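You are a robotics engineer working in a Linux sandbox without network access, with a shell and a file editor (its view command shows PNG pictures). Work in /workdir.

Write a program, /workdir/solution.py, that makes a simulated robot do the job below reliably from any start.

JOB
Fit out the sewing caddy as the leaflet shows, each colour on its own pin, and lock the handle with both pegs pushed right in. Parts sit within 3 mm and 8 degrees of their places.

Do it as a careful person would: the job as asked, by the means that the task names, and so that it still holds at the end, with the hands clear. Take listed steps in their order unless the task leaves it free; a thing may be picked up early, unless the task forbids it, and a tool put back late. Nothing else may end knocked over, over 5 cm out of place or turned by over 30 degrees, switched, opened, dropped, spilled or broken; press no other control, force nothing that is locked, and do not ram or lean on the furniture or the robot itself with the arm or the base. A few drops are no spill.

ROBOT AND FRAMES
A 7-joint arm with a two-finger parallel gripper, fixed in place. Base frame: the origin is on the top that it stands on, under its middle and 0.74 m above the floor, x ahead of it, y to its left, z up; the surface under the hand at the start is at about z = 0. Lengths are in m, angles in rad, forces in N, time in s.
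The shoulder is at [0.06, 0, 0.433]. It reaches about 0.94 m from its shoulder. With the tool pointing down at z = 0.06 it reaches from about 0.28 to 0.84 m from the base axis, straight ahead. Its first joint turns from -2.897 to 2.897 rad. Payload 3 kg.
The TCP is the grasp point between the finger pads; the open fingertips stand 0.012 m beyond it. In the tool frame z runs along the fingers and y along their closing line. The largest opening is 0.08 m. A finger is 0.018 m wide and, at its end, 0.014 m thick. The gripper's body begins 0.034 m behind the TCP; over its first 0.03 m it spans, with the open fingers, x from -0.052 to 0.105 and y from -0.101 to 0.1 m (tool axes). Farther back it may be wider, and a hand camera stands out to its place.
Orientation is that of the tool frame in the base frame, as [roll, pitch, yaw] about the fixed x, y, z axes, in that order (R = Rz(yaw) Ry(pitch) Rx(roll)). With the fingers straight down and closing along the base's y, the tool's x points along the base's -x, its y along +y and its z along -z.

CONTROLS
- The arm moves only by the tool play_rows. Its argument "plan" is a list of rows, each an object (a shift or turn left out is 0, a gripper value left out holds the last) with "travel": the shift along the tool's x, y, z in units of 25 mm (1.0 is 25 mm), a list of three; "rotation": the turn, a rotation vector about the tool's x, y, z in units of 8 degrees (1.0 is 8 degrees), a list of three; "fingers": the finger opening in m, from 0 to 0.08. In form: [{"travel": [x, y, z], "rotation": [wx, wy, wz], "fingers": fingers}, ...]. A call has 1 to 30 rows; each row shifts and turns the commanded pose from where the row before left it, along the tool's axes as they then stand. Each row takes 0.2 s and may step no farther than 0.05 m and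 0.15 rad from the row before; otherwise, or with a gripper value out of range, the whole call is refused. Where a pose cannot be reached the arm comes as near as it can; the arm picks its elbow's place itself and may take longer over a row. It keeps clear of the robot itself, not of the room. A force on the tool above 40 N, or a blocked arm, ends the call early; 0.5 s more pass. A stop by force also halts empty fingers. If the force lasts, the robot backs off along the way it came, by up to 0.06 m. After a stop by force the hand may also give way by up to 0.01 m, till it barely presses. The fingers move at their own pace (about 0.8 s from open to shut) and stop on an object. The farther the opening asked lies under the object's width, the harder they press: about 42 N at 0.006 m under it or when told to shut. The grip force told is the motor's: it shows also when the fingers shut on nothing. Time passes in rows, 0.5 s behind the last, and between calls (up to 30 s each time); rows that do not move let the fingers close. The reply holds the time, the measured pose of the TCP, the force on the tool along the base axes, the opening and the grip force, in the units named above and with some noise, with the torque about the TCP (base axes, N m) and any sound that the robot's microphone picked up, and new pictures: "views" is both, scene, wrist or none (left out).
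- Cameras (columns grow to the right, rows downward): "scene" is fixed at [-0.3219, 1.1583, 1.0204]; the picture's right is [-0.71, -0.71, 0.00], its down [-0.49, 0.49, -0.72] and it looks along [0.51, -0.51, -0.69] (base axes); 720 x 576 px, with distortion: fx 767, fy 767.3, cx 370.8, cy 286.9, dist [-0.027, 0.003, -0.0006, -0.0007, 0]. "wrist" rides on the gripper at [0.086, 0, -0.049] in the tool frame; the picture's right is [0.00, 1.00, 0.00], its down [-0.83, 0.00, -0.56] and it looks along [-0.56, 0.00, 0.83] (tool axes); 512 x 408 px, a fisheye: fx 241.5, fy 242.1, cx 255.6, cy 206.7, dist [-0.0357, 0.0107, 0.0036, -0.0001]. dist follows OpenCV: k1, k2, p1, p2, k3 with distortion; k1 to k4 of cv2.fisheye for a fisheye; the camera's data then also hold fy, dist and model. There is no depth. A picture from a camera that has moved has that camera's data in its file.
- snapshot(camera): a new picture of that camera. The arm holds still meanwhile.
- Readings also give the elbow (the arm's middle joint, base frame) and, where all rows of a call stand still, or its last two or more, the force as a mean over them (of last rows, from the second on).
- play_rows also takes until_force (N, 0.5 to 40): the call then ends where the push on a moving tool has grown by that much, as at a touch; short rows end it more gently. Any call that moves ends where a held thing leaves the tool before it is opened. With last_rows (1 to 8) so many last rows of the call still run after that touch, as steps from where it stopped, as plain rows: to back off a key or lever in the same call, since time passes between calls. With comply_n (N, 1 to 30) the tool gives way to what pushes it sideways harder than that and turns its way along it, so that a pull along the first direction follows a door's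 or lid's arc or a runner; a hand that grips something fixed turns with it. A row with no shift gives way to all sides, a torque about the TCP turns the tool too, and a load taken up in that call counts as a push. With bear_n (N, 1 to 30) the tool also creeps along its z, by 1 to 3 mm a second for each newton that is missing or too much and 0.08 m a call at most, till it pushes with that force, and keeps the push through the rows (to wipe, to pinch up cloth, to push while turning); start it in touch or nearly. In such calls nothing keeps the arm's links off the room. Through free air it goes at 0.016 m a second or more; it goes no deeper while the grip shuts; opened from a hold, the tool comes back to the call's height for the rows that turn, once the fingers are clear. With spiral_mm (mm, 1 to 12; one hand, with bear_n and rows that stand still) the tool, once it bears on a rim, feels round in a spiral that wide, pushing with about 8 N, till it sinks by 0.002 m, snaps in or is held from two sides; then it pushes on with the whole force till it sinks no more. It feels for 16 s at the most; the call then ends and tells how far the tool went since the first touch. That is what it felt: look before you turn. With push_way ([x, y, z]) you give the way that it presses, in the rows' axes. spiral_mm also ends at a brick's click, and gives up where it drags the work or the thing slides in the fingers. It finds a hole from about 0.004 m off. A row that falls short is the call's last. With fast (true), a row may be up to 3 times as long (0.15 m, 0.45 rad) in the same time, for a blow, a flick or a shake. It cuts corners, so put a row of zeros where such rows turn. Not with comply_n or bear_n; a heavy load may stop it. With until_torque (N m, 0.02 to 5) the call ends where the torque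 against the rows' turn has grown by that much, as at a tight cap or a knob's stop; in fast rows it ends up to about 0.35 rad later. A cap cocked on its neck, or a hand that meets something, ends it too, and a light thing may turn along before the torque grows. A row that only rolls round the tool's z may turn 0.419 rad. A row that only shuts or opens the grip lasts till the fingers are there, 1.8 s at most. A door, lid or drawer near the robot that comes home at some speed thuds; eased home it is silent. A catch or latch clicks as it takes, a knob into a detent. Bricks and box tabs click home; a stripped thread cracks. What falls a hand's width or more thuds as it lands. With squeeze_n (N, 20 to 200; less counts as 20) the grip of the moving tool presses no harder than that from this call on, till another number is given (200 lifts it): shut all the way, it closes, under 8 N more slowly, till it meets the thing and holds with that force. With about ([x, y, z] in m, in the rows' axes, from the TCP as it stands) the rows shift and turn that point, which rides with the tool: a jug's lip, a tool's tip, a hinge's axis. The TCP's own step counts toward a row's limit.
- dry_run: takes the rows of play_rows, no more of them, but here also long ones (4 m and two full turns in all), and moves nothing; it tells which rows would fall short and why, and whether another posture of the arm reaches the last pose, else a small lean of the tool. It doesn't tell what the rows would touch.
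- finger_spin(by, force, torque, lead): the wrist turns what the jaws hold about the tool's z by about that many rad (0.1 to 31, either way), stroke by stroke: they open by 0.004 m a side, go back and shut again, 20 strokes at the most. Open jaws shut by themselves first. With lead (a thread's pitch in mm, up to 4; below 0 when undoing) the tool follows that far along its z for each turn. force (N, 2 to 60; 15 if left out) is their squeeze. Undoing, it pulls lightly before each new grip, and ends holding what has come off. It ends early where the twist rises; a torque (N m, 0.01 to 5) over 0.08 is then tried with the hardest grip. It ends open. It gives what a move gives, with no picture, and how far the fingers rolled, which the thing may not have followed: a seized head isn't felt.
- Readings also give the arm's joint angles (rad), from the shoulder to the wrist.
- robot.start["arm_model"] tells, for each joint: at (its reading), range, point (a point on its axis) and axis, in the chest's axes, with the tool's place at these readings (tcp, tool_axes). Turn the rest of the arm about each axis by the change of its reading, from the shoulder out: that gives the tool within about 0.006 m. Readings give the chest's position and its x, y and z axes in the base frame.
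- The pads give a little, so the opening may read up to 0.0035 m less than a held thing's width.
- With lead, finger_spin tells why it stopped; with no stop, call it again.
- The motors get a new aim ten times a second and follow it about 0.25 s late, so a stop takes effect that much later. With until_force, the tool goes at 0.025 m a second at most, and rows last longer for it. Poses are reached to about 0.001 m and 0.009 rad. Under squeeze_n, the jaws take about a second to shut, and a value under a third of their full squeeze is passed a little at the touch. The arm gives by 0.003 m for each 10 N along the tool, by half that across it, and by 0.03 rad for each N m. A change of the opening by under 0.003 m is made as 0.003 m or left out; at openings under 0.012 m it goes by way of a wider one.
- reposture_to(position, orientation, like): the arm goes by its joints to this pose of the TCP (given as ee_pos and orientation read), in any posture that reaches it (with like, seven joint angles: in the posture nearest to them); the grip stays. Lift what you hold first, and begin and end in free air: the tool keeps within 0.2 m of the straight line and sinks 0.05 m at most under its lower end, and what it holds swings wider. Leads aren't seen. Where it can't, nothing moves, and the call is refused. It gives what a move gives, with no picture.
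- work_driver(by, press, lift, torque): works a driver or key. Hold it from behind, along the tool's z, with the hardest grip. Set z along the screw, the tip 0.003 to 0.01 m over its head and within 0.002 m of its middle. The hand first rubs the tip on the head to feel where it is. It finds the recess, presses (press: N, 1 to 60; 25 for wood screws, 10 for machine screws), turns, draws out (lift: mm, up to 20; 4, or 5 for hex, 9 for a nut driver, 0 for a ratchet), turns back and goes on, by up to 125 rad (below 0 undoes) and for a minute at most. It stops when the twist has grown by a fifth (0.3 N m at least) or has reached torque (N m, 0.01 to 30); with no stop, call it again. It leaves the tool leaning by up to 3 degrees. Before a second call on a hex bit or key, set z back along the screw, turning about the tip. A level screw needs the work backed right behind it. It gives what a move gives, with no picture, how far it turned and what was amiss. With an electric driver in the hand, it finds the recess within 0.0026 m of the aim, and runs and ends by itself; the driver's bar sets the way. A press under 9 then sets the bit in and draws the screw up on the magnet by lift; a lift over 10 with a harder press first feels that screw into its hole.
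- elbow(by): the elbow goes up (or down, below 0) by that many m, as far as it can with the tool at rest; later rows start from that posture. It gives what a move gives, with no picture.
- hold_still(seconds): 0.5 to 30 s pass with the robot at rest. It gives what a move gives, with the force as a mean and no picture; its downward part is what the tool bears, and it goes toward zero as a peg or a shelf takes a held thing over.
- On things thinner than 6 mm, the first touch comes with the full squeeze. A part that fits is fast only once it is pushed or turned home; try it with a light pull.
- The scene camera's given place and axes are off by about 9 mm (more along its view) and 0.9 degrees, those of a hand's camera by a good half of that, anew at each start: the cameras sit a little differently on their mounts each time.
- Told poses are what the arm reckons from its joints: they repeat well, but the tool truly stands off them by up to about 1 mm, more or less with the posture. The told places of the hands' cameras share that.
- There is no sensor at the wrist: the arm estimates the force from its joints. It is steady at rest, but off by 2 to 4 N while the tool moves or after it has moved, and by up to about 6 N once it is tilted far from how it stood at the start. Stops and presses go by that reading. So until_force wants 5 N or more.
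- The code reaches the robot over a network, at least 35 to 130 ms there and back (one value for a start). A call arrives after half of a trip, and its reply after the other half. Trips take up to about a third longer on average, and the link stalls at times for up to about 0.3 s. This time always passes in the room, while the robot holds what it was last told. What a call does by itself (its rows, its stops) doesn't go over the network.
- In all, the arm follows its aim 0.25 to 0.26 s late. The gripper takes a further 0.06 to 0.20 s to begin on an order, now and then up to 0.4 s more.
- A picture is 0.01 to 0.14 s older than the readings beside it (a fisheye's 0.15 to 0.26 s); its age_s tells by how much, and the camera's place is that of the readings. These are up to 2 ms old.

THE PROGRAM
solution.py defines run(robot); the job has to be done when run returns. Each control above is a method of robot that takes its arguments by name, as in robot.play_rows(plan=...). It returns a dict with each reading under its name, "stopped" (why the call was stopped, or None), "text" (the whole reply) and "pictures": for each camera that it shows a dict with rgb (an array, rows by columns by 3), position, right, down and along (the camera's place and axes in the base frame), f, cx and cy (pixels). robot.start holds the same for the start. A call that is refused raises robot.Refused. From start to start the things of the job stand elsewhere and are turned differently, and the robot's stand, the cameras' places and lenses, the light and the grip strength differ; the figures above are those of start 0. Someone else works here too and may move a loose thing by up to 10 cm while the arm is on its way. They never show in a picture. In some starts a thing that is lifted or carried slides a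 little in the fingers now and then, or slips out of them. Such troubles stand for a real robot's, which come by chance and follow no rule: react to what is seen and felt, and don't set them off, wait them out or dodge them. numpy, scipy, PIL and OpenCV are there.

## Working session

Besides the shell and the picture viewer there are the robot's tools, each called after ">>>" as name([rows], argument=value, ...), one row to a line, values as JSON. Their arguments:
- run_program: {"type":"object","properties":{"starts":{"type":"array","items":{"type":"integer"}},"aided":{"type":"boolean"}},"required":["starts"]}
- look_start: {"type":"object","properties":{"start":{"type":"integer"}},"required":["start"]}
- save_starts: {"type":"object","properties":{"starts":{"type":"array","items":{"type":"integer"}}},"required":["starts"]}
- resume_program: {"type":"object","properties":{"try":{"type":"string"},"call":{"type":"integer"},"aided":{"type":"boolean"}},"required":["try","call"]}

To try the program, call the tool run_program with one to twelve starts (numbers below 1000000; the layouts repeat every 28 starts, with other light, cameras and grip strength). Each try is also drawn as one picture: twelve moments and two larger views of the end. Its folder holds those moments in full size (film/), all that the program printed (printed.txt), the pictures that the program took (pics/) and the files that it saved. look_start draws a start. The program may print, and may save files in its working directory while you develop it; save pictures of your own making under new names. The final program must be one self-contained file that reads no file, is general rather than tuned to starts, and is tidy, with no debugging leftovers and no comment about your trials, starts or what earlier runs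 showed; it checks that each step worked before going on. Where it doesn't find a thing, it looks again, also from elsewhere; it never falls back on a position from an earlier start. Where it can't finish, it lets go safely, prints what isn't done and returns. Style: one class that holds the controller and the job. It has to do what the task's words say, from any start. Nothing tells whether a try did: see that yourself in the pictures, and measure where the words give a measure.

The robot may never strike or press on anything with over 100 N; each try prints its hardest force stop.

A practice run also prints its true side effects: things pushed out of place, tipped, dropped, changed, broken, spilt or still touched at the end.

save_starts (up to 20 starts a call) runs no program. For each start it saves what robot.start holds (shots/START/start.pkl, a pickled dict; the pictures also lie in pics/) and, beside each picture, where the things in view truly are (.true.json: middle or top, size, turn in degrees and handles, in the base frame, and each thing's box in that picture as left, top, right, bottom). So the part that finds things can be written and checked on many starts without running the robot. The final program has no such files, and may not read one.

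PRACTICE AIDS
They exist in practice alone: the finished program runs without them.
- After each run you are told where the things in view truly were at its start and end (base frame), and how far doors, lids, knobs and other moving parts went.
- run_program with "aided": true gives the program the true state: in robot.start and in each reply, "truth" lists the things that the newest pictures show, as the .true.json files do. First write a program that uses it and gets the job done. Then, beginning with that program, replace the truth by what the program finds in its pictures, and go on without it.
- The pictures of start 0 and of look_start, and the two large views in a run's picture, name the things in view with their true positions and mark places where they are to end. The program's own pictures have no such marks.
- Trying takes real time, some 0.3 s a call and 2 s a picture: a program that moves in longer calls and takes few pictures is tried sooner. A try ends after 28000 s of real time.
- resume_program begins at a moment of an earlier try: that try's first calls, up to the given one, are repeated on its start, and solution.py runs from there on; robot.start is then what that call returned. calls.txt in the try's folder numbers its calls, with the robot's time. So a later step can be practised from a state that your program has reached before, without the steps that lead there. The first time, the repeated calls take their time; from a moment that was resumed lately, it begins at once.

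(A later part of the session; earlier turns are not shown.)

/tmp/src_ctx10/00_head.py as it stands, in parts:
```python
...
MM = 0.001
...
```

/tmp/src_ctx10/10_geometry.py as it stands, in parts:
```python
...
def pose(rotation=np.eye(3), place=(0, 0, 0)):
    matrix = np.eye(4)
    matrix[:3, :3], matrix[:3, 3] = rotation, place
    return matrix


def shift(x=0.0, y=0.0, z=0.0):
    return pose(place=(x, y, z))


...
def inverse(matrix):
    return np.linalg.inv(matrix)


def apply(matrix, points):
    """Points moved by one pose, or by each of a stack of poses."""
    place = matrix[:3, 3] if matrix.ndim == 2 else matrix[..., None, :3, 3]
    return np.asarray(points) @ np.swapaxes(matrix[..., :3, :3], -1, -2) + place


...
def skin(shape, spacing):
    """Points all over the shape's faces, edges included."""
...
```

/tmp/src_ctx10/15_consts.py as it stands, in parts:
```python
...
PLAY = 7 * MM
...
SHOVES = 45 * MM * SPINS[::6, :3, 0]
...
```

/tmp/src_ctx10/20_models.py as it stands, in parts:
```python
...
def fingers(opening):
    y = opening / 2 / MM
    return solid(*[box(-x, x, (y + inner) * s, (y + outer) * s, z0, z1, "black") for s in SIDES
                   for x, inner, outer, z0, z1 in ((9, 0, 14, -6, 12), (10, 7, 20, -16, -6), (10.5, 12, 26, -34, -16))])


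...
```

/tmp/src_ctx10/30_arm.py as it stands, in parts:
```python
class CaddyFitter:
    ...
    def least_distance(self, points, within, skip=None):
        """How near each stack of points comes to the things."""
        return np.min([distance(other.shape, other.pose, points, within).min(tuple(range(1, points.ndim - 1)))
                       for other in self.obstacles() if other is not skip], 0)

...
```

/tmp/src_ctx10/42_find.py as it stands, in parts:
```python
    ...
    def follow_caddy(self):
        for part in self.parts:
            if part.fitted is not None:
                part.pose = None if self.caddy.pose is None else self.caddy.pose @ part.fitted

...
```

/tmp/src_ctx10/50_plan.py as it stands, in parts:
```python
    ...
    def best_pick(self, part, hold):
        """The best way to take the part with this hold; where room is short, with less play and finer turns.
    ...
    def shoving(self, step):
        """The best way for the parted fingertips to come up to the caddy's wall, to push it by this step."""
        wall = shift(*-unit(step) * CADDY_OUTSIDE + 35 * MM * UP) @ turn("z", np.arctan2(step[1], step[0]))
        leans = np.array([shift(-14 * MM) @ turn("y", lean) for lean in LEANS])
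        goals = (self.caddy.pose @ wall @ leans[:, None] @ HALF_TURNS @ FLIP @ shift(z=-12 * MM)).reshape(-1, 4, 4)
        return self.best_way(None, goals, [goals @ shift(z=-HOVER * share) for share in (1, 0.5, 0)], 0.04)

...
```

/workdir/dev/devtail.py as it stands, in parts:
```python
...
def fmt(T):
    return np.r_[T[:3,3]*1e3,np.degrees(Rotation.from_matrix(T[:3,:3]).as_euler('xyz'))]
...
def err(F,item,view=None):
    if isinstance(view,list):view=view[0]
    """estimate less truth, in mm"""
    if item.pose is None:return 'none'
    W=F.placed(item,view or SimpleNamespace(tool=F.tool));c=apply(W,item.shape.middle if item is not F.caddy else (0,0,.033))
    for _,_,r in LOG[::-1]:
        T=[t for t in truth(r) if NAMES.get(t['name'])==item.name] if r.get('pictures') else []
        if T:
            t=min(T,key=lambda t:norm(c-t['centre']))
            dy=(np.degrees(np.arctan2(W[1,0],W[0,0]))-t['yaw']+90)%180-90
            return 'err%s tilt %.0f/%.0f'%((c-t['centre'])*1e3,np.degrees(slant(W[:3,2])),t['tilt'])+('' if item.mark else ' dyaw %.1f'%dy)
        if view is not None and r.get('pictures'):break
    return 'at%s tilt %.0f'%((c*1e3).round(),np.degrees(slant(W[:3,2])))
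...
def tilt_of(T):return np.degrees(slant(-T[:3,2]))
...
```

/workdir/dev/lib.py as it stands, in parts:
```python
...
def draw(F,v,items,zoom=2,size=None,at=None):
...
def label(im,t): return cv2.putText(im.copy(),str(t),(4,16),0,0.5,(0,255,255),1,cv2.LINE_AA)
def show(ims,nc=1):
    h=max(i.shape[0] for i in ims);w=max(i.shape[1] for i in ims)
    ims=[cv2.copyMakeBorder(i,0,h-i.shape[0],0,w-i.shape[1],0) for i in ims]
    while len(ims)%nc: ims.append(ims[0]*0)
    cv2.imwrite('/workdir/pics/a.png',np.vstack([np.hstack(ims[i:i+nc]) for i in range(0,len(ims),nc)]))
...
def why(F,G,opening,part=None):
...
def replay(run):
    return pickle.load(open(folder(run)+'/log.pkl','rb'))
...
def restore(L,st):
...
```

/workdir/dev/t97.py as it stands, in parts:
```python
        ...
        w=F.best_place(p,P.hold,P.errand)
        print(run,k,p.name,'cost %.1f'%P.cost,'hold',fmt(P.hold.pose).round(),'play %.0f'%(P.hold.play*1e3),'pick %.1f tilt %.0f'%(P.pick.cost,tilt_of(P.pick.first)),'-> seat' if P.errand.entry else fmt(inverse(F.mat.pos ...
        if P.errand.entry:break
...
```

>>> run_program(starts=[280,281,282,283,287,289,293,297], aided=true)

```text
start 280: the program ran to its end; ended at 1623 s after 628 calls; force stops 0; side effects: none; picture: runs/031_start280/film.png
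truly, at the start (base frame, m): sewing caddy middle [0.278, 0.5, 0.042], turned -90.0 degrees; long divider middle [0.433, 0.5, 0.027], turned -90.0 degrees; cross divider middle [0.373, 0.775, 0.027], turned 0.0 degrees; cross divider middle [0.373, 0.715, 0.027], turned 0.0 degrees; red cotton reel middle [0.363, 0.225, 0.035], turned -90.0 degrees; orange cotton reel middle [0.325, 0.317, 0.035], turned 68.0 degrees; yellow cotton reel middle [0.427, 0.252, 0.035], turned 149.0 degrees; green cotton reel middle [0.174, 0.278, 0.035], turned 88.0 degrees; blue cotton reel middle [0.303, 0.227, 0.035], turned 52.0 degrees; purple cotton reel middle [0.414, 0.344, 0.035], turned -16.0 degrees; wound bobbin middle [0.293, 0.16, 0.015], turned -90.0 degrees; pincushion middle [0.213, 0.185, 0.038], turned -90.0 degrees; needle case middle [0.428, 0.16, 0.046], turned -90.0 degrees; steel thimble middle [0.358, 0.16, 0.021], turned -90.0 degrees; carrying handle middle [0.328, 0.838, 0.072], turned 0.0 degrees; locking peg middle [0.233, 0.721, 0.022], turned 34.0 degrees
truly, at the end (base frame, m): sewing caddy middle [0.278, 0.494, 0.042], turned -90.0 degrees; long divider middle [0.278, 0.495, 0.047], turned -90.0 degrees; cross divider middle [0.278, 0.536, 0.047], turned 0.0 degrees; cross divider middle [0.278, 0.453, 0.047], turned 180.0 degrees; red cotton reel middle [0.321, 0.597, 0.055], turned 166.0 degrees; orange cotton reel middle [0.321, 0.559, 0.055], turned -53.0 degrees; yellow cotton reel middle [0.321, 0.514, 0.055], turned -149.0 degrees; green cotton reel middle [0.321, 0.476, 0.055], turned -78.0 degrees; blue cotton reel middle [0.321, 0.431, 0.055], turned 98.0 degrees; purple cotton reel middle [0.321, 0.393, 0.055], turned 58.0 degrees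; wound bobbin middle [0.236, 0.412, 0.066], turned -90.0 degrees; pincushion middle [0.237, 0.577, 0.058], turned -90.0 degrees; needle case middle [0.237, 0.512, 0.066], turned -75.0 degrees; steel thimble middle [0.237, 0.474, 0.067], turned 135.0 degrees; carrying handle middle [0.278, 0.494, 0.088], turned -90.0 degrees; locking peg middle [0.278, 0.642, 0.045], turned 91.0 degrees
Trying again: the peg is not where it had been.
Trying again: the peg slipped out of the fingers.
Trying again: the peg slipped out of the fingers.
The caddy is fitted out and its handle locked.

start 281: the program ran to its end; ended at 2037 s after 797 calls; force stops 0; side effects: none; picture: runs/031_start281/film.png
truly, at the start (base frame, m): sewing caddy middle [0.543, -0.232, 0.042], turned 1.0 degrees; long divider middle [0.5, -0.383, 0.027], turned 180.0 degrees; cross divider middle [0.775, -0.323, 0.027], turned -90.0 degrees; cross divider middle [0.715, -0.323, 0.027], turned -90.0 degrees; red cotton reel middle [0.238, -0.288, 0.035], turned -116.0 degrees; orange cotton reel middle [0.304, -0.247, 0.035], turned 30.0 degrees; yellow cotton reel middle [0.225, -0.388, 0.035], turned 180.0 degrees; green cotton reel middle [0.337, -0.13, 0.035], turned -171.0 degrees; blue cotton reel middle [0.225, -0.238, 0.035], turned 180.0 degrees; purple cotton reel middle [0.29, -0.388, 0.035], turned 180.0 degrees; wound bobbin middle [0.241, -0.344, 0.015], turned -84.0 degrees; pincushion middle [0.185, -0.163, 0.038], turned 180.0 degrees; needle case middle [0.176, -0.346, 0.046], turned -92.0 degrees; steel thimble middle [0.181, -0.235, 0.021], turned -174.0 degrees; carrying handle middle [0.838, -0.278, 0.072], turned -90.0 degrees; locking peg middle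 [0.735, -0.207, 0.018], turned 21.0 degrees
truly, at the end (base frame, m): sewing caddy middle [0.543, -0.232, 0.042], turned 1.0 degrees; long divider middle [0.543, -0.233, 0.047], turned -179.0 degrees; cross divider middle [0.5, -0.233, 0.047], turned -89.0 degrees; cross divider middle [0.585, -0.232, 0.047], turned 91.0 degrees; red cotton reel middle [0.44, -0.191, 0.055], turned -25.0 degrees; orange cotton reel middle [0.477, -0.19, 0.055], turned -134.0 degrees; yellow cotton reel middle [0.523, -0.19, 0.055], turned 78.0 degrees; green cotton reel middle [0.561, -0.189, 0.055], turned -141.0 degrees; blue cotton reel middle [0.606, -0.188, 0.055], turned -120.0 degrees; purple cotton reel middle [0.644, -0.187, 0.055], turned -59.0 degrees; pincushion middle [0.462, -0.276, 0.058], turned -89.0 degrees; needle case middle [0.525, -0.275, 0.066], turned 89.0 degrees; steel thimble middle [0.565, -0.273, 0.067], turned -99.0 degrees; carrying handle middle [0.542, -0.232, 0.088], turned 1.0 degrees; locking peg middle [0.69, -0.229, 0.045], turned 0.0 degrees; caddy board middle [0.5, -0.368, 0.012], turned 180.0 degrees
Trying again: the peg sits badly in the fingers.
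Trying again: the caddy was not where it had been.
Trying again: the caddy was not where it had been.
Trying again: the caddy was not where it had been.
Trying again: the caddy was not where it had been.
Trying again: the caddy was not where it had been.
The caddy is fitted out and its handle locked.

start 282: the program ran to its end; ended at 1322 s after 551 calls; force stops 0; side effects: none; picture: runs/031_start282/film.png
truly, at the start (base frame, m): sewing caddy middle [0.49, -0.229, 0.042], turned -180.0 degrees; long divider middle [0.49, -0.384, 0.027], turned -180.0 degrees; cross divider middle [0.765, -0.323, 0.027], turned -90.0 degrees; cross divider middle [0.705, -0.323, 0.027], turned -90.0 degrees; red cotton reel middle [0.203, -0.305, 0.035], turned 85.0 degrees; orange cotton reel middle [0.291, -0.134, 0.035], turned 165.0 degrees; yellow cotton reel middle [0.215, -0.389, 0.035], turned -180.0 degrees; green cotton reel middle [0.269, -0.338, 0.035], turned 141.0 degrees; blue cotton reel middle [0.215, -0.239, 0.035], turned -180.0 degrees; purple cotton reel middle [0.28, -0.389, 0.035], turned -180.0 degrees; wound bobbin middle [0.15, -0.244, 0.015], turned -180.0 degrees; pincushion middle [0.175, -0.164, 0.038], turned -180.0 degrees; needle case middle [0.15, -0.379, 0.046], turned -180.0 degrees; steel thimble middle [0.15, -0.309, 0.021], turned -180.0 degrees; carrying handle middle [0.828, -0.278, 0.072], turned -90.0 degrees; locking peg middle [0.727, -0.085, 0.009], turned 65.0 degrees
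truly, at the end (base frame, m): sewing caddy middle [0.49, -0.228, 0.042], turned -180.0 degrees; long divider middle [0.49, -0.228, 0.047], turned -180.0 degrees; cross divider middle [0.532, -0.229, 0.047], turned 90.0 degrees; cross divider middle [0.448, -0.228, 0.047], turned -90.0 degrees; red cotton reel middle [0.593, -0.271, 0.055], turned 160.0 degrees; orange cotton reel middle [0.554, -0.271, 0.055], turned -168.0 degrees; yellow cotton reel middle [0.509, -0.271, 0.055], turned -135.0 degrees; green cotton reel middle [0.471, -0.271, 0.055], turned -145.0 degrees; blue cotton reel middle [0.427, -0.272, 0.055], turned -124.0 degrees; purple cotton reel middle [0.388, -0.272, 0.055], turned -122.0 degrees; wound bobbin middle [0.407, -0.187, 0.067], turned -150.0 degrees; pincushion middle [0.573, -0.187, 0.058], turned -75.0 degrees; needle case middle [0.507, -0.187, 0.066], turned -45.0 degrees; steel thimble middle [0.47, -0.187, 0.067], turned 60.0 degrees; carrying handle middle [0.489, -0.228, 0.088], turned 0.0 degrees; locking peg middle [0.637, -0.228, 0.045], turned 0.0 degrees
The caddy is fitted out and its handle locked.

start 283: the program ran to its end; ended at 1540 s after 611 calls; force stops 0; side effects: none; picture: runs/031_start283/film.png
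truly, at the start (base frame, m): sewing caddy middle [0.278, 0.5, 0.042], turned -90.0 degrees; long divider middle [0.433, 0.5, 0.027], turned -90.0 degrees; cross divider middle [0.373, 0.775, 0.027], turned 0.0 degrees; cross divider middle [0.373, 0.715, 0.027], turned 0.0 degrees; red cotton reel middle [0.338, 0.248, 0.035], turned -179.0 degrees; orange cotton reel middle [0.093, 0.266, 0.026], turned 37.0 degrees; yellow cotton reel middle [0.439, 0.21, 0.035], turned -28.0 degrees; green cotton reel middle [0.285, 0.312, 0.035], turned 175.0 degrees; blue cotton reel middle [0.288, 0.225, 0.035], turned -90.0 degrees; purple cotton reel middle [0.433, 0.332, 0.035], turned -35.0 degrees; wound bobbin middle [0.385, 0.175, 0.015], turned 65.0 degrees; pincushion middle [0.213, 0.185, 0.038], turned -90.0 degrees; needle case middle [0.336, 0.199, 0.046], turned -55.0 degrees; steel thimble middle [0.337, 0.141, 0.021], turned 171.0 degrees; carrying handle middle [0.328, 0.838, 0.072], turned 0.0 degrees; locking peg middle [0.108, 0.732, 0.009], turned -17.0 degrees
truly, at the end (base frame, m): sewing caddy middle [0.278, 0.501, 0.042], turned -90.0 degrees; long divider middle [0.278, 0.501, 0.047], turned -90.0 degrees; cross divider middle [0.279, 0.543, 0.047], turned -180.0 degrees; cross divider middle [0.278, 0.459, 0.047], turned -180.0 degrees; red cotton reel middle [0.321, 0.603, 0.055], turned 103.0 degrees; orange cotton reel middle [0.32, 0.565, 0.055], turned -144.0 degrees; yellow cotton reel middle [0.321, 0.52, 0.055], turned -146.0 degrees; green cotton reel middle [0.321, 0.483, 0.055], turned 130.0 degrees; blue cotton reel middle [0.321, 0.437, 0.055], turned 31.0 degrees; purple cotton reel middle [0.321, 0.399, 0.055], turned 25.0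 degrees; wound bobbin middle [0.236, 0.419, 0.066], turned -145.0 degrees; pincushion middle [0.236, 0.585, 0.058], turned 1.0 degrees; needle case middle [0.236, 0.519, 0.066], turned 141.0 degrees; steel thimble middle [0.236, 0.481, 0.067], turned -54.0 degrees; carrying handle middle [0.278, 0.501, 0.088], turned -90.0 degrees; locking peg middle [0.278, 0.648, 0.045], turned 90.0 degrees
Trying again: the red reel is not where it had been.
Trying again: the blue reel slipped out of the fingers.
The caddy is fitted out and its handle locked.

start 287: the program ran to its end; ended at 1815 s after 627 calls; force stops 0; side effects: none; picture: runs/031_start287/film.png
truly, at the start (base frame, m): sewing caddy middle [0.278, 0.35, 0.042], turned -90.0 degrees; long divider middle [0.433, 0.35, 0.027], turned -90.0 degrees; cross divider middle [0.373, 0.625, 0.027], turned 0.0 degrees; cross divider middle [0.373, 0.565, 0.027], turned 0.0 degrees; red cotton reel middle [0.394, 0.074, 0.035], turned -1.0 degrees; orange cotton reel middle [0.261, 0.157, 0.035], turned 83.0 degrees; yellow cotton reel middle [0.438, 0.075, 0.035], turned -90.0 degrees; green cotton reel middle [0.363, 0.14, 0.035], turned -90.0 degrees; blue cotton reel middle [0.288, 0.075, 0.035], turned -90.0 degrees; purple cotton reel middle [0.438, 0.14, 0.035], turned -90.0 degrees; wound bobbin middle [0.348, 0.068, 0.015], turned 115.0 degrees; pincushion middle [0.307, -0.024, 0.034], turned -50.0 degrees; needle case middle [0.428, 0.01, 0.046], turned -90.0 degrees; steel thimble middle [0.395, -0.033, 0.01], turned -9.0 degrees; carrying handle middle [0.328, 0.688, 0.072], turned 0.0 degrees; locking peg middle [0.12, 0.579, 0.009], turned 121.0 degrees
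truly, at the end (base frame, m): sewing caddy middle [0.278, 0.35, 0.042], turned -90.0 degrees; long divider middle [0.278, 0.35, 0.047], turned -90.0 degrees; cross divider middle [0.278, 0.392, 0.047], turned 0.0 degrees; cross divider middle [0.278, 0.308, 0.047], turned 0.0 degrees; red cotton reel middle [0.321, 0.453, 0.055], turned 103.0 degrees; orange cotton reel middle [0.321, 0.413, 0.055], turned 127.0 degrees; yellow cotton reel middle [0.321, 0.369, 0.055], turned -103.0 degrees; green cotton reel middle [0.321, 0.332, 0.055], turned -32.0 degrees; blue cotton reel middle [0.321, 0.287, 0.055], turned -14.0 degrees; purple cotton reel middle [0.321, 0.249, 0.055], turned 178.0 degrees; wound bobbin middle [0.237, 0.267, 0.065], turned 161.0 degrees; pincushion middle [0.236, 0.432, 0.058], turned -84.0 degrees; needle case middle [0.236, 0.368, 0.066], turned 59.0 degrees; steel thimble middle [0.237, 0.329, 0.067], turned 141.0 degrees; carrying handle middle [0.278, 0.351, 0.088], turned 90.0 degrees; locking peg middle [0.12, 0.579, 0.009], turned 121.0 degrees
Trying again: the purple reel is not where it had been.
Trying again: there is no way to grasp the peg.
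Trying again: there is no way to grasp the peg.
Trying again: there is no way to grasp the peg.
Trying again: there is no way to grasp the peg.
Trying again: there is no way to grasp the peg.
Trying again: there is no way to grasp the peg.
Trying again: there is no way to grasp the peg.
Trying again: there is no way to grasp the peg.
Trying again: there is no way to grasp the peg.
Giving up: no attempt is left.
Not fitted: peg, peg.

start 289: the program ran to its end; ended at 2018 s after 754 calls; force stops 0; side effects: none; picture: runs/031_start289/film.png
truly, at the start (base frame, m): sewing caddy middle [0.278, 0.5, 0.042], turned -90.0 degrees; long divider middle [0.433, 0.5, 0.027], turned -90.0 degrees; cross divider middle [0.373, 0.775, 0.027], turned 0.0 degrees; cross divider middle [0.373, 0.715, 0.027], turned 0.0 degrees; red cotton reel middle [0.29, 0.147, 0.035], turned -164.0 degrees; orange cotton reel middle [0.051, 0.383, 0.026], turned 115.0 degrees; yellow cotton reel middle [0.438, 0.225, 0.035], turned -90.0 degrees; green cotton reel middle [0.273, 0.29, 0.035], turned 159.0 degrees; blue cotton reel middle [0.315, 0.219, 0.035], turned -23.0 degrees; purple cotton reel middle [0.45, 0.335, 0.035], turned -6.0 degrees; wound bobbin middle [0.263, 0.201, 0.015], turned 149.0 degrees; pincushion middle [0.213, 0.185, 0.038], turned -90.0 degrees; needle case middle [0.394, 0.165, 0.046], turned -7.0 degrees; steel thimble middle [0.342, 0.172, 0.021], turned 19.0 degrees; carrying handle middle [0.328, 0.838, 0.072], turned 0.0 degrees; locking peg middle [0.214, 0.721, 0.026], turned 90.0 degrees
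truly, at the end (base frame, m): sewing caddy middle [0.239, 0.502, 0.042], turned -91.0 degrees; long divider middle [0.239, 0.502, 0.047], turned -91.0 degrees; cross divider middle [0.24, 0.545, 0.047], turned -1.0 degrees; cross divider middle [0.239, 0.46, 0.047], turned 179.0 degrees; red cotton reel middle [0.284, 0.604, 0.055], turned -89.0 degrees; orange cotton reel middle [0.283, 0.565, 0.055], turned -157.0 degrees; yellow cotton reel middle [0.283, 0.521, 0.055], turned -16.0 degrees; green cotton reel middle [0.282, 0.483, 0.055], turned -53.0 degrees; blue cotton reel middle [0.282, 0.438, 0.055], turned 56.0 degrees; purple cotton reel middle [0.282, 0.4, 0.055], turned 69.0 degrees; wound bobbin middle [0.196, 0.419, 0.065], turned -47.0 degrees; pincushion middle [0.199, 0.586, 0.058], turned -91.0 degrees; needle case middle [0.197, 0.522, 0.066], turned -7.0 degrees; steel thimble middle [0.197, 0.482, 0.067], turned -87.0 degrees; carrying handle middle [0.239, 0.503, 0.088], turned -91.0 degrees; locking peg middle [0.304, 0.691, 0.029], turned -10.0 degrees
Trying again: the blue reel slipped out of the fingers.
Trying again: the peg slipped out of the fingers.
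Trying again: the caddy was not where it had been.
Trying again: the peg slipped out of the fingers.
Trying again: there is no way to grasp the peg.
Trying again: there is no way to grasp the peg.
Trying again: there is no way to grasp the peg.
Trying again: there is no way to grasp the peg.
Trying again: there is no way to grasp the peg.
Trying again: there is no way to grasp the peg.
Giving up: no attempt is left.
Not fitted: peg.

start 293: the program ran to its end; ended at 1418 s after 577 calls; force stops 0; side effects: none; picture: runs/031_start293/film.png
truly, at the start (base frame, m): sewing caddy middle [0.278, 0.498, 0.042], turned -89.0 degrees; long divider middle [0.433, 0.5, 0.027], turned -89.0 degrees; cross divider middle [0.37, 0.774, 0.027], turned 1.0 degrees; cross divider middle [0.371, 0.714, 0.027], turned 1.0 degrees; red cotton reel middle [0.345, 0.226, 0.035], turned 39.0 degrees; orange cotton reel middle [0.385, 0.312, 0.035], turned -129.0 degrees; yellow cotton reel middle [0.41, 0.223, 0.035], turned 172.0 degrees; green cotton reel middle [0.045, 0.409, 0.026], turned 180.0 degrees; blue cotton reel middle [0.291, 0.223, 0.035], turned -89.0 degrees; purple cotton reel middle [0.44, 0.29, 0.035], turned -89.0 degrees; wound bobbin middle [0.297, 0.159, 0.015], turned -89.0 degrees; pincushion middle [0.217, 0.183, 0.038], turned -89.0 degrees; needle case middle [0.403, 0.172, 0.046], turned -29.0 degrees; steel thimble middle [0.339, 0.173, 0.021], turned -92.0 degrees; carrying handle middle [0.324, 0.837, 0.072], turned 1.0 degrees; locking peg middle [0.211, 0.719, 0.026], turned 91.0 degrees
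truly, at the end (base frame, m): sewing caddy middle [0.278, 0.499, 0.042], turned -89.0 degrees; long divider middle [0.278, 0.499, 0.047], turned -89.0 degrees; cross divider middle [0.278, 0.542, 0.047], turned -179.0 degrees; cross divider middle [0.279, 0.457, 0.047], turned -179.0 degrees; red cotton reel middle [0.32, 0.602, 0.055], turned -51.0 degrees; orange cotton reel middle [0.321, 0.564, 0.055], turned 112.0 degrees; yellow cotton reel middle [0.321, 0.519, 0.055], turned -157.0 degrees; green cotton reel middle [0.321, 0.481, 0.055], turned 59.0 degrees; blue cotton reel middle [0.322, 0.436, 0.055], turned -43.0 degrees; purple cotton reel middle [0.322, 0.397, 0.055], turned 1.0 degrees; wound bobbin middle [0.236, 0.416, 0.067], turned 46.0 degrees; pincushion middle [0.236, 0.581, 0.058], turned -89.0 degrees; needle case middle [0.236, 0.516, 0.066], turned 91.0 degrees; steel thimble middle [0.237, 0.478, 0.067], turned 148.0 degrees; carrying handle middle [0.278, 0.499, 0.088], turned -90.0 degrees; locking peg middle [0.277, 0.646, 0.045], turned 91.0 degrees
Trying again: the caddy was not where it had been.
The caddy is fitted out and its handle locked.

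start 297: the program ran to its end; ended at 1419 s after 570 calls; force stops 0; side effects: none; picture: runs/031_start297/film.png
truly, at the start (base frame, m): sewing caddy middle [0.5, -0.228, 0.042], turned 180.0 degrees; long divider middle [0.5, -0.383, 0.027], turned 180.0 degrees; cross divider middle [0.775, -0.323, 0.027], turned -90.0 degrees; cross divider middle [0.715, -0.323, 0.027], turned -90.0 degrees; red cotton reel middle [0.202, -0.335, 0.035], turned 45.0 degrees; orange cotton reel middle [0.421, -0.045, 0.026], turned 170.0 degrees; yellow cotton reel middle [0.225, -0.388, 0.035], turned 180.0 degrees; green cotton reel middle [0.343, -0.393, 0.035], turned -21.0 degrees; blue cotton reel middle [0.215, -0.221, 0.035], turned -170.0 degrees; purple cotton reel middle [0.455, -0.346, 0.035], turned -178.0 degrees; wound bobbin middle [0.132, -0.261, 0.011], turned 164.0 degrees; pincushion middle [0.185, -0.163, 0.038], turned 180.0 degrees; needle case middle [0.145, -0.339, 0.046], turned 149.0 degrees; steel thimble middle [0.153, -0.218, 0.021], turned 124.0 degrees; carrying handle middle [0.838, -0.278, 0.072], turned -90.0 degrees; locking peg middle [0.753, -0.122, 0.018], turned -171.0 degrees
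truly, at the end (base frame, m): sewing caddy middle [0.501, -0.228, 0.042], turned -180.0 degrees; long divider middle [0.501, -0.228, 0.047], turned 180.0 degrees; cross divider middle [0.543, -0.229, 0.047], turned 90.0 degrees; cross divider middle [0.459, -0.228, 0.047], turned -90.0 degrees; red cotton reel middle [0.603, -0.272, 0.055], turned 59.0 degrees; orange cotton reel middle [0.565, -0.271, 0.055], turned -25.0 degrees; yellow cotton reel middle [0.519, -0.271, 0.055], turned 31.0 degrees; green cotton reel middle [0.482, -0.272, 0.055], turned -156.0 degrees; blue cotton reel middle [0.437, -0.272, 0.055], turned -110.0 degrees; purple cotton reel middle [0.399, -0.271, 0.055], turned 63.0 degrees; wound bobbin middle [0.418, -0.187, 0.066], turned -133.0 degrees; pincushion middle [0.583, -0.187, 0.058], turned -90.0 degrees; needle case middle [0.518, -0.187, 0.066], turned -90.0 degrees; steel thimble middle [0.48, -0.187, 0.067], turned -175.0 degrees; carrying handle middle [0.5, -0.228, 0.088], turned 0.0 degrees; locking peg middle [0.648, -0.228, 0.045], turned 0.0 degrees
The caddy is fitted out and its handle locked.
```

```bash
cd /workdir/runs; tail -qn1 031_*/trace.txt; for s in 287 289; do echo "#### $s"; awk '/== peg/{f=1} f' 031_start$s/trace.txt | cut -c1-170 | head -90; done
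```

```text
END #628 t1623 cpu 503 rss 1007
END #797 t2037 cpu 571 rss 997
END #551 t1322 cpu 413 rss 1019
END #611 t1540 cpu 451 rss 1015
END #627 t1815 cpu 941 rss 1011
END #754 t2018 cpu 658 rss 1007
END #577 t1418 cpu 401 rss 1012
END #570 t1419 cpu 462 rss 1008
#### 287
== peg #492 t1235 s198
  search peg #492 t1235 s199
    found s200 cpu 2
      peg 0.47 err[  49.8 -416.6    8.4] tilt 92/2
  plan peg cpu 4 None
  make_way peg #504 t1265 s201
  plan peg cpu 4 None
    FAIL there is no way to grasp the peg
  recover #504 t1265
== peg #506 t1299 s202
  search peg #506 t1299 s203
    found s204 cpu 2
      peg 0.50 err[  49.6 -416.6    7.9] tilt 93/2
  plan peg cpu 4 None
  make_way peg #519 t1332 s205
  plan peg cpu 4 None
    FAIL there is no way to grasp the peg
  recover #519 t1332
== peg #521 t1366 s206
  search peg #521 t1366 s207
    found s208 cpu 2
      peg 0.52 err[  49.6 -416.5    8. ] tilt 91/2
  plan peg cpu 4 None
  make_way peg #534 t1392 s209
  plan peg cpu 4 None
    FAIL there is no way to grasp the peg
  recover #534 t1392
== peg #536 t1426 s210
  search peg #536 t1426 s211
    found s212 cpu 2
      peg 0.48 err[  49.6 -416.7    8.2] tilt 92/2
  plan peg cpu 4 None
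  make_way peg #549 t1455 s213
  plan peg cpu 4 None
    FAIL there is no way to grasp the peg
  recover #549 t1455
== peg #551 t1489 s214
  search peg #551 t1489 s215
    found s216 cpu 2
      peg 0.50 err[  49.6 -416.8    8. ] tilt 92/2
  plan peg cpu 4 None
  make_way peg #564 t1522 s217
  plan peg cpu 4 None
    FAIL there is no way to grasp the peg
  recover #564 t1522
== peg #566 t1556 s218
  search peg #566 t1556 s219
    found s220 cpu 2
      peg 0.48 err[  49.7 -416.6    8.2] tilt 92/2
  plan peg cpu 4 None
  make_way peg #579 t1586 s221
  plan peg cpu 4 None
    FAIL there is no way to grasp the peg
  recover #579 t1586
== peg #581 t1620 s222
  search peg #581 t1620 s223
    found s224 cpu 2
      peg 0.48 err[  49.7 -416.6    8.1] tilt 92/2
  plan peg cpu 4 None
  make_way peg #594 t1648 s225
  plan peg cpu 4 None
    FAIL there is no way to grasp the peg
  recover #594 t1648
== peg #596 t1683 s226
  search peg #596 t1683 s227
    found s228 cpu 2
      peg 0.50 err[  49.7 -416.8    8.1] tilt 93/2
  plan peg cpu 4 None
  make_way peg #609 t1711 s229
  plan peg cpu 4 None
    FAIL there is no way to grasp the peg
  recover #609 t1711
== peg #611 t1745 s230
  search peg #611 t1745 s231
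    found s232 cpu 2
      peg 0.48 err[  49.7 -416.7    8.5] tilt 92/2
  plan peg cpu 4 None
  make_way peg #624 t1777 s233
  plan peg cpu 4 None
    FAIL there is no way to grasp the peg
  recover #624 t1777
END #627 t1815 cpu 941 rss 1011
#### 289
== peg #429 t1080 s175
  search peg #429 t1080 s176
    found s177 cpu 3
      peg 0.56 err[  -0.4 -443.    -0.3] tilt 92/7
  plan peg cpu 5 cost 6.3 hold [ 10.   0.  40. 180.  90.   0.] pick cost 2.7 tilt 2 errand 0.0
  take peg #445 t1112 s178
    track peg  0.52 err[  -0.5 -443.3   -0.4] tilt 92/7 s179
    width 16.3 force 27.2
  insert peg #453 t1138 s180
      REFUSED reposture_to it found no way there; nothing moved
      #456 reposture_to the held thing left the tool; the commanded pose is now the measured o  F [-0.7, 0.3, -0.9]
    LOSE peg slipped out of the fingers #456 t1144 s181
  recover #456 t1144
== peg #456 t1144 s182
  search peg #456 t1144 s183
    found s184 cpu 3
      peg 0.52 err[  16.2 -436.7   -5.5] tilt 101/7
  plan peg cpu 4 None
  plan peg cpu 8 cost 14.9 hold [  9.   0.  38.  -0.  80. 180.] pick cost 5.6 tilt 4 errand 7.0
  take peg #470 t1174 s185
    track peg  0.54 err[  16.4 -436.4   -5.5] tilt 101/7 s186
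    width 16.3 force 27.1
  set_down peg #478 t1224 s187
    track peg held 0.44 err[ 155.3 -512.6   12.1] tilt 91/7 s188
      #484 play_rows stopped in row 10: the force on the tool changed by as much as was ask  F [-2.1, 1.7, 1.0]
    release #484 t1237 off [ 94.8 144.8  59.9] F [-2.1, 1.7, 1.0]
  -> False cpu 43
== peg #486 t1242 s189
  search peg #486 t1242 s190
    found s191 cpu 2
      peg 0.60 err[ 156.2 -512.9   -8.1] tilt 92/7
  plan peg cpu 3 cost 3.1 hold [  7.   0.  39. 180.  80.   0.] pick cost 1.5 tilt 12 errand 0.0
  take peg #500 t1273 s192
    track peg  0.58 err[ 156.3 -513.    -8.2] tilt 92/7 s193
    width 16.3 force 26.9
  insert peg #508 t1295 s194
    track caddy  0.45 err[ 0.7 -0.  -0. ] tilt 0/0 dyaw -0.1 s195
    track peg held 0.46 err[  65.1 -404.9   19.1] tilt 91/7 s196
    track caddy  0.45 err[ 0.7 -0.2  0.1] tilt 0/0 dyaw -0.0 s197
    track peg held 0.44 err[  65.  -397.1   18.8] tilt 91/7 s198
    release #516 t1312 off [ 0.7 10.5  0.1] F [-2.6, -6.5, 2.0]
    track caddy  0.49 err[0.4 0.2 0.2] tilt 0/0 dyaw -0.0 s199
    seat peg 0.56 [ 0.3 11.1  1.4] err[  64.6 -379.9   18.8] tilt 89/7 s200
  -> False cpu 17
== peg #523 t1327 s201
  press peg #523 t1327 s202
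    track caddy  0.40 err[-0.1 -1.9  0.2] tilt 0/0 dyaw 0.1 s203
    seat peg 0.60 [ 0.4 -1.8  2.1] err[  63.9 -366.1   18.7] tilt 92/7 s204
  -> True cpu 5
== peg #537 t1363 s205
  search peg #537 t1363 s206
    found s207 cpu 3
      peg 0.57 err[-0.1 -0.8 -0.2] tilt 93/8
  plan peg cpu 4 cost 4.8 hold [ 10.   0.  40. 180.  90.   0.] pick cost 0.9 tilt 3 errand 0.0
  take peg #552 t1392 s208
    track peg  0.58 err[ 0.  -0.8 -0.3] tilt 93/8 s209
    width 16.3 force 26.8
  insert peg #561 t1420 s210
    track caddy  0.12 err[ 0.5 -1.6  0.1] tilt 0/0 dyaw 0.1 s211
    caddy err[ 0.1 -0.4 -0.8] tilt 0/0 dyaw -0.1 s212
  recover #578 t1456
  set_down peg #578 t1456 s213
    track peg held 0.43 err[ 0.2 -0.8  0.1] tilt 91/8 s214
      #583 play_rows stopped in row 10: the force on the tool changed by as much as was ask  F [-2.1, 0.7, 0.5]
    release #583 t1478 off [  88.3 -413.2   29.9] F [-2.1, 0.7, 0.5]
== peg #587 t1487 s215
  search peg #587 t1487 s216
    found s217 cpu 2
      peg 0.61 err[ 0.1 -0.1 -0.4] tilt 92/9
  plan peg cpu 3 cost 3.5 hold [  9.   0.  42. 180.  80.   0.] pick cost 0.8 tilt 12 errand 0.0
  take peg #600 t1516 s218
    track peg  0.60 err[-0.1  0.3 -0.4] tilt 92/9 s219
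    width 16.3 force 27.7
  insert peg #609 t1542 s220
      #612 play_rows stopped in row 3: the held thing left the tool; the commanded pose is   F [-1.1, 1.7, 0.9]
    LOSE peg slipped out of the fingers #612 t1550 s221
  recover #612 t1550
== peg #612 t1550 s222
  search peg #612 t1550 s223
    found s224 cpu 5
      peg 0.49 err[ 0.2  0.1 -0.4] tilt 180/90
  plan peg cpu 5 None
  make_way peg #625 t1577 s225
  shove [ -0. -45.   0.] #625 t1577 [  -3.8 -139.2    8.7   -0.1   -0.    -0.1] s226
    caddy err[ 0.1  0.4 -0.5] tilt 0/0 dyaw 0.4 s227
   -> [  -3.6 -178.2    9.    -0.1    0.    -0.5]
  -> False cpu 60
== peg #647 t1661 s228
  search peg #647 t1661 s229
    found s230 cpu 3
```

```bash
cd /workdir/dev; awk '/== peg #647/{f=1} f' ../runs/031_start289/trace.txt | cut -c1-170 | head -24; cat > t100.py <<'E'
from lib import *
ims=[]
for run,k in eval(sys.argv[1]):
    L,S=replay(run);F,V,(p,)=restore(L,S[k])
    print(run,'peg in mat',fmt(inverse(F.mat.pose)@p.pose).round(),'axis',(inverse(F.mat.pose)@p.pose)[:3,2],'base',fmt(p.pose).round(),'axis',p.pose[:3,2],'caddy',fmt(inverse(F.mat.pose)@F.caddy.pose).round())
    for v in V[:3]:ims.append(label(draw(F,v,[p],1.2),run))
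show(ims,3)
E
python t100.py "[('031_287',200),('031_289',230)]"
```

```text
== peg #647 t1661 s228
  search peg #647 t1661 s229
    found s230 cpu 3
      peg 0.52 err[-0.1  0.1 -0.2] tilt 180/90
  plan peg cpu 5 None
  make_way peg #663 t1701 s231
    FAIL there is no way to grasp the peg
  recover #663 t1701
== peg #665 t1724 s232
  search peg #665 t1724 s233
    found s234 cpu 3
      peg 0.53 err[ 0.   0.1 -0.3] tilt 180/90
  plan peg cpu 5 None
  make_way peg #680 t1758 s235
    FAIL there is no way to grasp the peg
  recover #680 t1758
== peg #682 t1781 s236
  search peg #682 t1781 s237
    found s238 cpu 3
      peg 0.54 err[ 0.2  0.2 -0.3] tilt 180/90
  plan peg cpu 5 None
  make_way peg #698 t1815 s239
    FAIL there is no way to grasp the peg
  recover #698 t1815
031_287 peg in mat [ 207. -252.   18.  176.   88.  -15.] axis [-0.98  0.2  -0.04] base [ 166.  143.   18.  178.   88. -103.] axis [ 0.2   0.98 -0.04] caddy [   0. -140.    9.    0.   -0.    0.]
031_289 peg in mat [-192. -113.   49.  180.   -0.  -90.] axis [-0. -0. -1.] base [304. 691.  49. 180.  -0. 180.] axis [-0.  0. -1.] caddy [  -4. -178.    9.   -0.    0.   -1.]
```

View /workdir/pics/a.png

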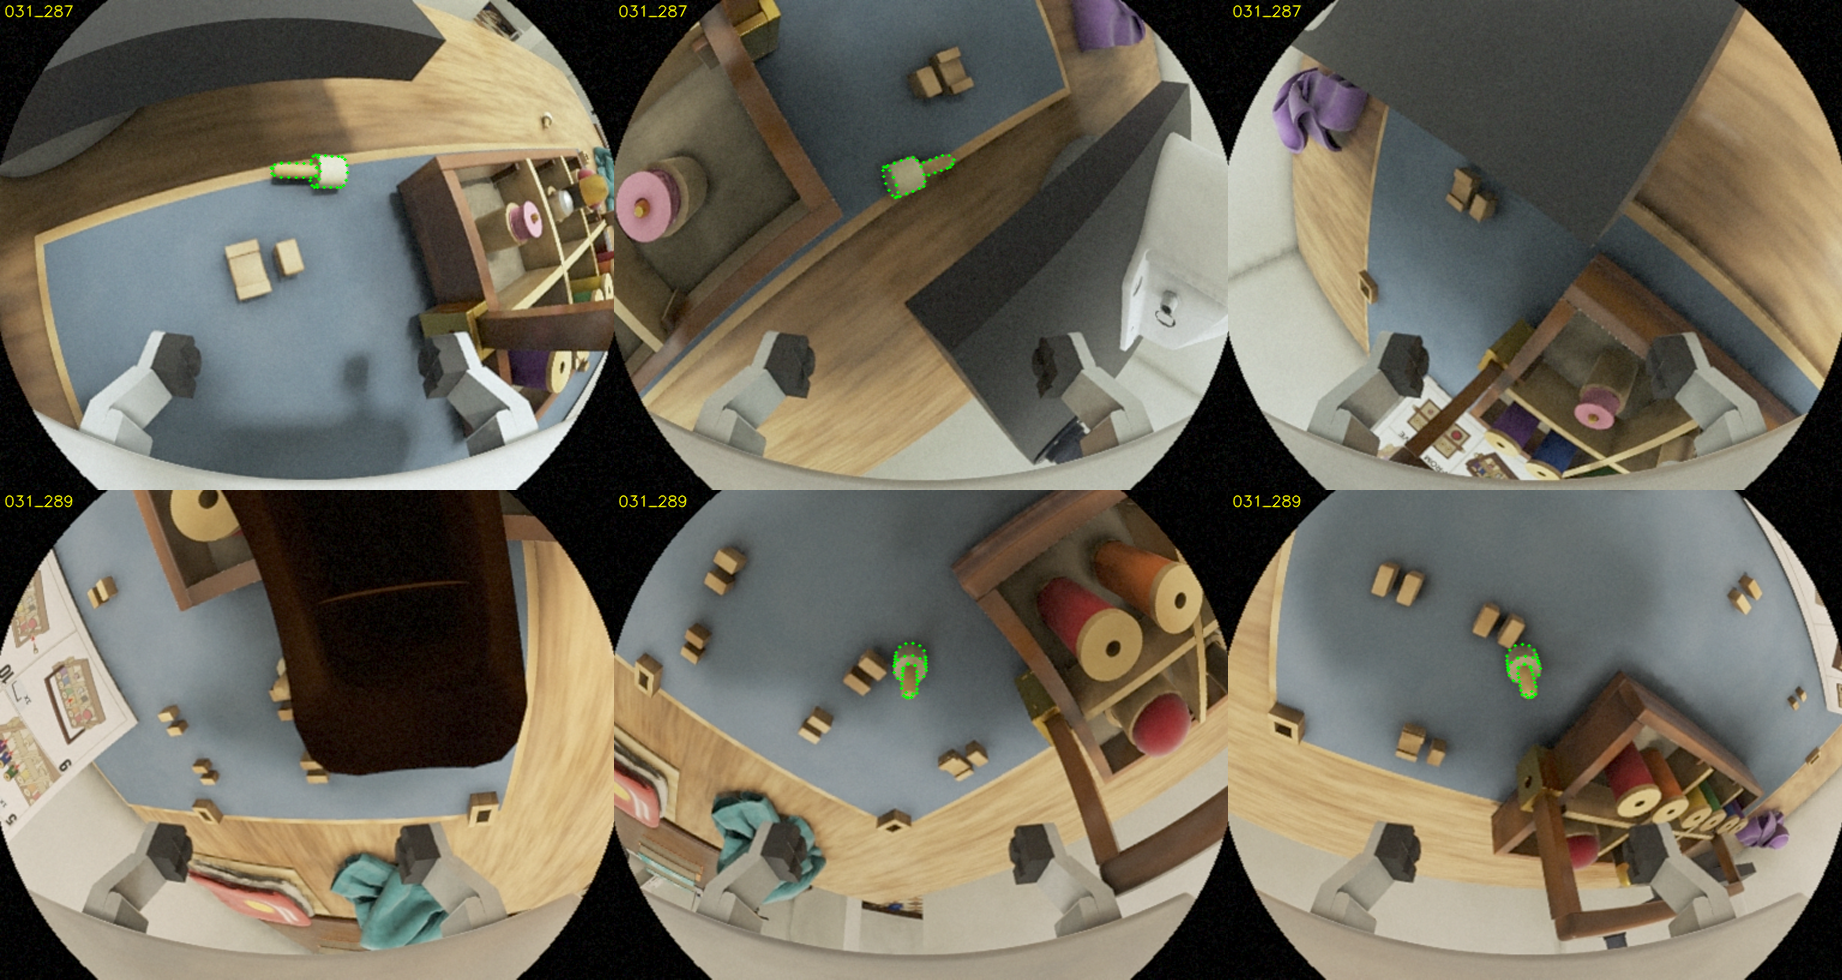

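```bash
cd /workdir/runs; for d in 02[5-9]_* 031_*; do [ -f $d/trace.txt ] || continue; n=$(grep -c "^  take" $d/trace.txt); s=$(grep -n "slipped" $d/trace.txt | sed 's/.*LOSE //; s/ slipped.*#/#/; s/ t.*//' | tr '\n' ';'); [ -n "$s" ] && echo "$d takes $n: $s"; done; echo; grep -h -B9 "LOSE peg slipped" 02[5-9]_*/trace.txt 031_*/trace.txt | grep -E "plan peg.*cost|LOSE|left the tool|width" | cut -c1-120; echo; echo all peg holds; grep -h -B1 "^  take peg" 02[5-9]_*/trace.txt 031_*/trace.txt | grep plan | sed 's/.*hold //; s/pick.*//' | awk '{gsub(/[][]/,"");print $1,$3}' | sort | uniq -c
```

```text
027_start21 takes 13: needle case#334;
028_start203 takes 16: long divider#40;yellow reel#227;thimble#413;
029_start229 takes 22: orange reel#164;thimble#368;
029_start230 takes 32: long divider#45;needle case#486;
029_start232 takes 25: purple reel#260;peg#606;
029_start234 takes 21: cross divider#122;orange reel#200;
031_start280 takes 21: peg#534;peg#557;
031_start283 takes 20: blue reel#243;
031_start289 takes 21: blue reel#228;peg#456;peg#612;

  plan peg cpu 4 cost 2.5 hold [  7.   0.  39. 180.  80.   0.] pick cost 1.1 tilt 20 errand 0.0
    width 16.2 force 34.9
      #606 play_rows stopped in row 5: the held thing left the tool; the commanded pose is   F [0.9, -0.3, 1.7]
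    LOSE peg slipped out of the fingers #606 t1549 s223
  plan peg cpu 4 cost 4.2 hold [  9.   0.  42. 180.  80.   0.] pick cost 1.2 tilt 13 errand 0.0
    width 16.3 force 29.1
      #534 reposture_to the held thing left the tool; the commanded pose is now the measured o  F [-1.4, 0.9, 0.0]
    LOSE peg slipped out of the fingers #534 t1380 s204
  plan peg cpu 5 cost 20.0 hold [  0.  -8.  20. -90.   0.   0.] pick cost 1.3 tilt 1 errand 15.0
    width 38.6 force 28.9
      #557 play_rows stopped in row 4: the held thing left the tool; the commanded pose is   F [-0.4, 1.3, -1.6]
    LOSE peg slipped out of the fingers #557 t1460 s211
  plan peg cpu 5 cost 6.3 hold [ 10.   0.  40. 180.  90.   0.] pick cost 2.7 tilt 2 errand 0.0
    width 16.3 force 27.2
      #456 reposture_to the held thing left the tool; the commanded pose is now the measured o  F [-0.7, 0.3, -0.9]
    LOSE peg slipped out of the fingers #456 t1144 s181
  plan peg cpu 3 cost 3.5 hold [  9.   0.  42. 180.  80.   0.] pick cost 0.8 tilt 12 errand 0.0
    width 16.3 force 27.7
      #612 play_rows stopped in row 3: the held thing left the tool; the commanded pose is   F [-1.1, 1.7, 0.9]
    LOSE peg slipped out of the fingers #612 t1550 s221

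all peg holds
      1 -7. 37.
      1 -7. 39.
      3 -8. 38.
      1 -8. 41.
      8 0. 20.
     11 10. 40.
      1 7. 10.
      3 7. 11.
      1 7. 37.
     25 7. 39.
      1 7. 42.
      1 7. 44.
      1 7. 9.
      8 8. 38.
      3 8. 41.
      1 9. 38.
      6 9. 42.
      2 9. 43.
```

```bash
cd /workdir/dev; cat > t101.py <<'E'
from lib import *
run,k=sys.argv[1],int(sys.argv[2])
L,S=replay(run);F,V,(p,)=restore(L,S[k])
if len(sys.argv)>3:F.caddy.pose=F.caddy.pose@shift(*eval(sys.argv[3]));F.follow_caddy()
rows=[]
for h in p.holds:
    G=p.pose@p.alike@h.pose
    for g in G:
        if tilt_of(g)<62 and apply(g,skin(fingers(h.width+PLAY/2),4.5*MM))[:,2].min()>.0085:
            P=apply(g,F.palm_points);rows.append((F.least_distance(P[None],.02)[0],tilt_of(g),h,g))
rows.sort(key=lambda r:-r[0]);print(len(rows))
for d,tl,h,G in rows[:14]:print('tilt %.0f'%tl,'c%.1f'%h.cost,fmt(h.pose).round(),'pick %.1f'%F.best_pick(p,h).cost,why(F,G,h.width+PLAY/2,p)[:150])
print([(round(F.shoving(s).cost,1)) for s in SHOVES])
E
export OMP_NUM_THREADS=1; python t101.py 031_287 201 "(-.045,0,0)"; python t101.py 031_289 231
```

```text
78
tilt 42 c1.6 [  7.   0.  46. 180.  50.   0.] pick inf m0.44 q4 2.60 palm/caddy -4@[-52   0 -71]; palm/pedestal -3@[ 20  48 -45]; palm/bobbin -6@[ -73  -37 -122]; palm/handle -4@[ -20  -90 -108]; tips/mat 
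tilt 32 c1.6 [ -8.   0.  45. 180. -60.   0.] pick inf m0.31 q4 2.72 palm/mat -1@[108  13 -48]; palm/table 8@[108  13 -48]; palm/caddy -4@[ 76  -4 -80]; palm/pedestal -8@[-20 -48 -55]; palm/handle 6@[  20 
tilt 32 c1.6 [  8.   0.  45. 180.  60.   0.] pick inf m0.31 q4 2.72 palm/caddy -2@[-52   0 -62]; palm/pedestal -8@[ 20  48 -55]; palm/handle 4@[ -29  -72 -150]; tips/mat 1@[ -9 -25  12]
tilt 15 c5.0 [ 0.  8. 20. 90. 12.  0.] pick inf m0.08 q4 2.96 palm/caddy 4@[-20  94 -34]; palm/pedestal -10@[ 76 -13 -48]
tilt 15 c3.0 [ 0.  8. 20. 90.  0.  0.] pick inf m0.08 q4 2.96 palm/caddy 4@[-20 101 -45]; palm/pedestal -11@[ 76  13 -48]; tips/mat 1@[-9 36 12]
tilt 42 c1.6 [ -7.   0.  46. 180. -50.   0.] pick inf m0.44 q4 2.60 palm/mat -1@[ 76  13 -48]; palm/table -13@[108  13 -48]; palm/caddy -5@[ 76  13 -69]; palm/pedestal -3@[-20 -48 -45]; palm/handle -4@[  
tilt 2 c1.2 [ -8.   0.  41. 180. -90.   0.] pick inf m0.02 q4 2.95 palm/pedestal -13@[ -20 -101  -55]
tilt 2 c1.2 [  8.   0.  41. 180.  90.   0.] pick inf m0.02 q4 2.95 palm/pedestal -13@[ 20 101 -55]
tilt 2 c0.4 [ -8.   0.  38. 180. -90.   0.] pick inf m0.01 q4 2.95 palm/pedestal -13@[ -20 -101  -55]
tilt 2 c0.4 [  8.   0.  38. 180.  90.   0.] pick inf m0.01 q4 2.96 palm/pedestal -13@[ 20 101 -55]
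tilt 15 c5.0 [  0.  -8.  20. -90. -12.   0.] pick inf m0.08 q4 2.96 palm/caddy 4@[ 20 -94 -34]; palm/pedestal -14@[-52 -17 -43]
tilt 2 c0.0 [  5.   0.  38. 180.  90.   0.] pick inf m0.01 q4 2.95 palm/pedestal -14@[ 10 101 -66]; tips/mat 0@[ -9 -25  12]
tilt 2 c0.0 [ -5.   0.  38. 180. -90.   0.] pick inf m0.00 q4 2.95 palm/caddy 6@[108  -4 -48]; palm/pedestal -14@[ -10 -101  -66]; tips/mat 0@[ 9 25 12]
tilt 2 c0.8 [  5.   0.  41. 180.  90.   0.] pick inf m0.02 q4 2.94 palm/pedestal -14@[ 10 101 -66]; tips/mat 0@[ -9 -25  12]
[np.float64(inf), np.float64(0.5), np.float64(4.5), np.float64(0.1)]
192
tilt 50 c3.0 [  5.   0.   7.  -0.  50. 180.] pick inf m-1.00 q4 0.47 
tilt 50 c3.0 [  5.   0.   7.  -0.  50. 180.] pick inf m-1.00 q4 0.47 
tilt 50 c3.0 [  5.   0.   7.  -0.  50. 180.] pick inf m-1.00 q4 0.47 
tilt 45 c3.0 [  5.   0.   6.  -0.  45. 180.] pick inf m-1.00 q4 0.47 
tilt 45 c3.0 [  5.   0.   6.  -0.  45. 180.] pick inf m-1.00 q4 0.47 
tilt 45 c3.0 [  5.   0.   6.  -0.  45. 180.] pick inf m-1.00 q4 0.47 
tilt 45 c3.0 [  5.   0.   6.  -0.  45. 180.] pick inf m-1.00 q4 0.47 
tilt 45 c3.0 [  5.   0.   6.  -0.  45. 180.] pick inf m-1.00 q4 0.47 
tilt 45 c3.0 [  5.   0.   6.  -0.  45. 180.] pick inf m-1.00 q4 0.47 
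tilt 40 c3.0 [  4.   0.   6.  -0.  40. 180.] pick inf m-1.00 q4 0.47 
tilt 40 c3.0 [  4.   0.   6.  -0.  40. 180.] pick inf m-1.00 q4 0.47 
tilt 40 c3.0 [  4.   0.   6.  -0.  40. 180.] pick inf m-1.00 q4 0.47 
tilt 40 c3.0 [  4.   0.   6.  -0.  40. 180.] pick inf m-1.00 q4 0.47 
tilt 40 c3.0 [  4.   0.   6.  -0.  40. 180.] pick inf m-1.00 q4 0.47 
[np.float64(inf), np.float64(0.5), np.float64(inf), np.float64(0.1)]
```

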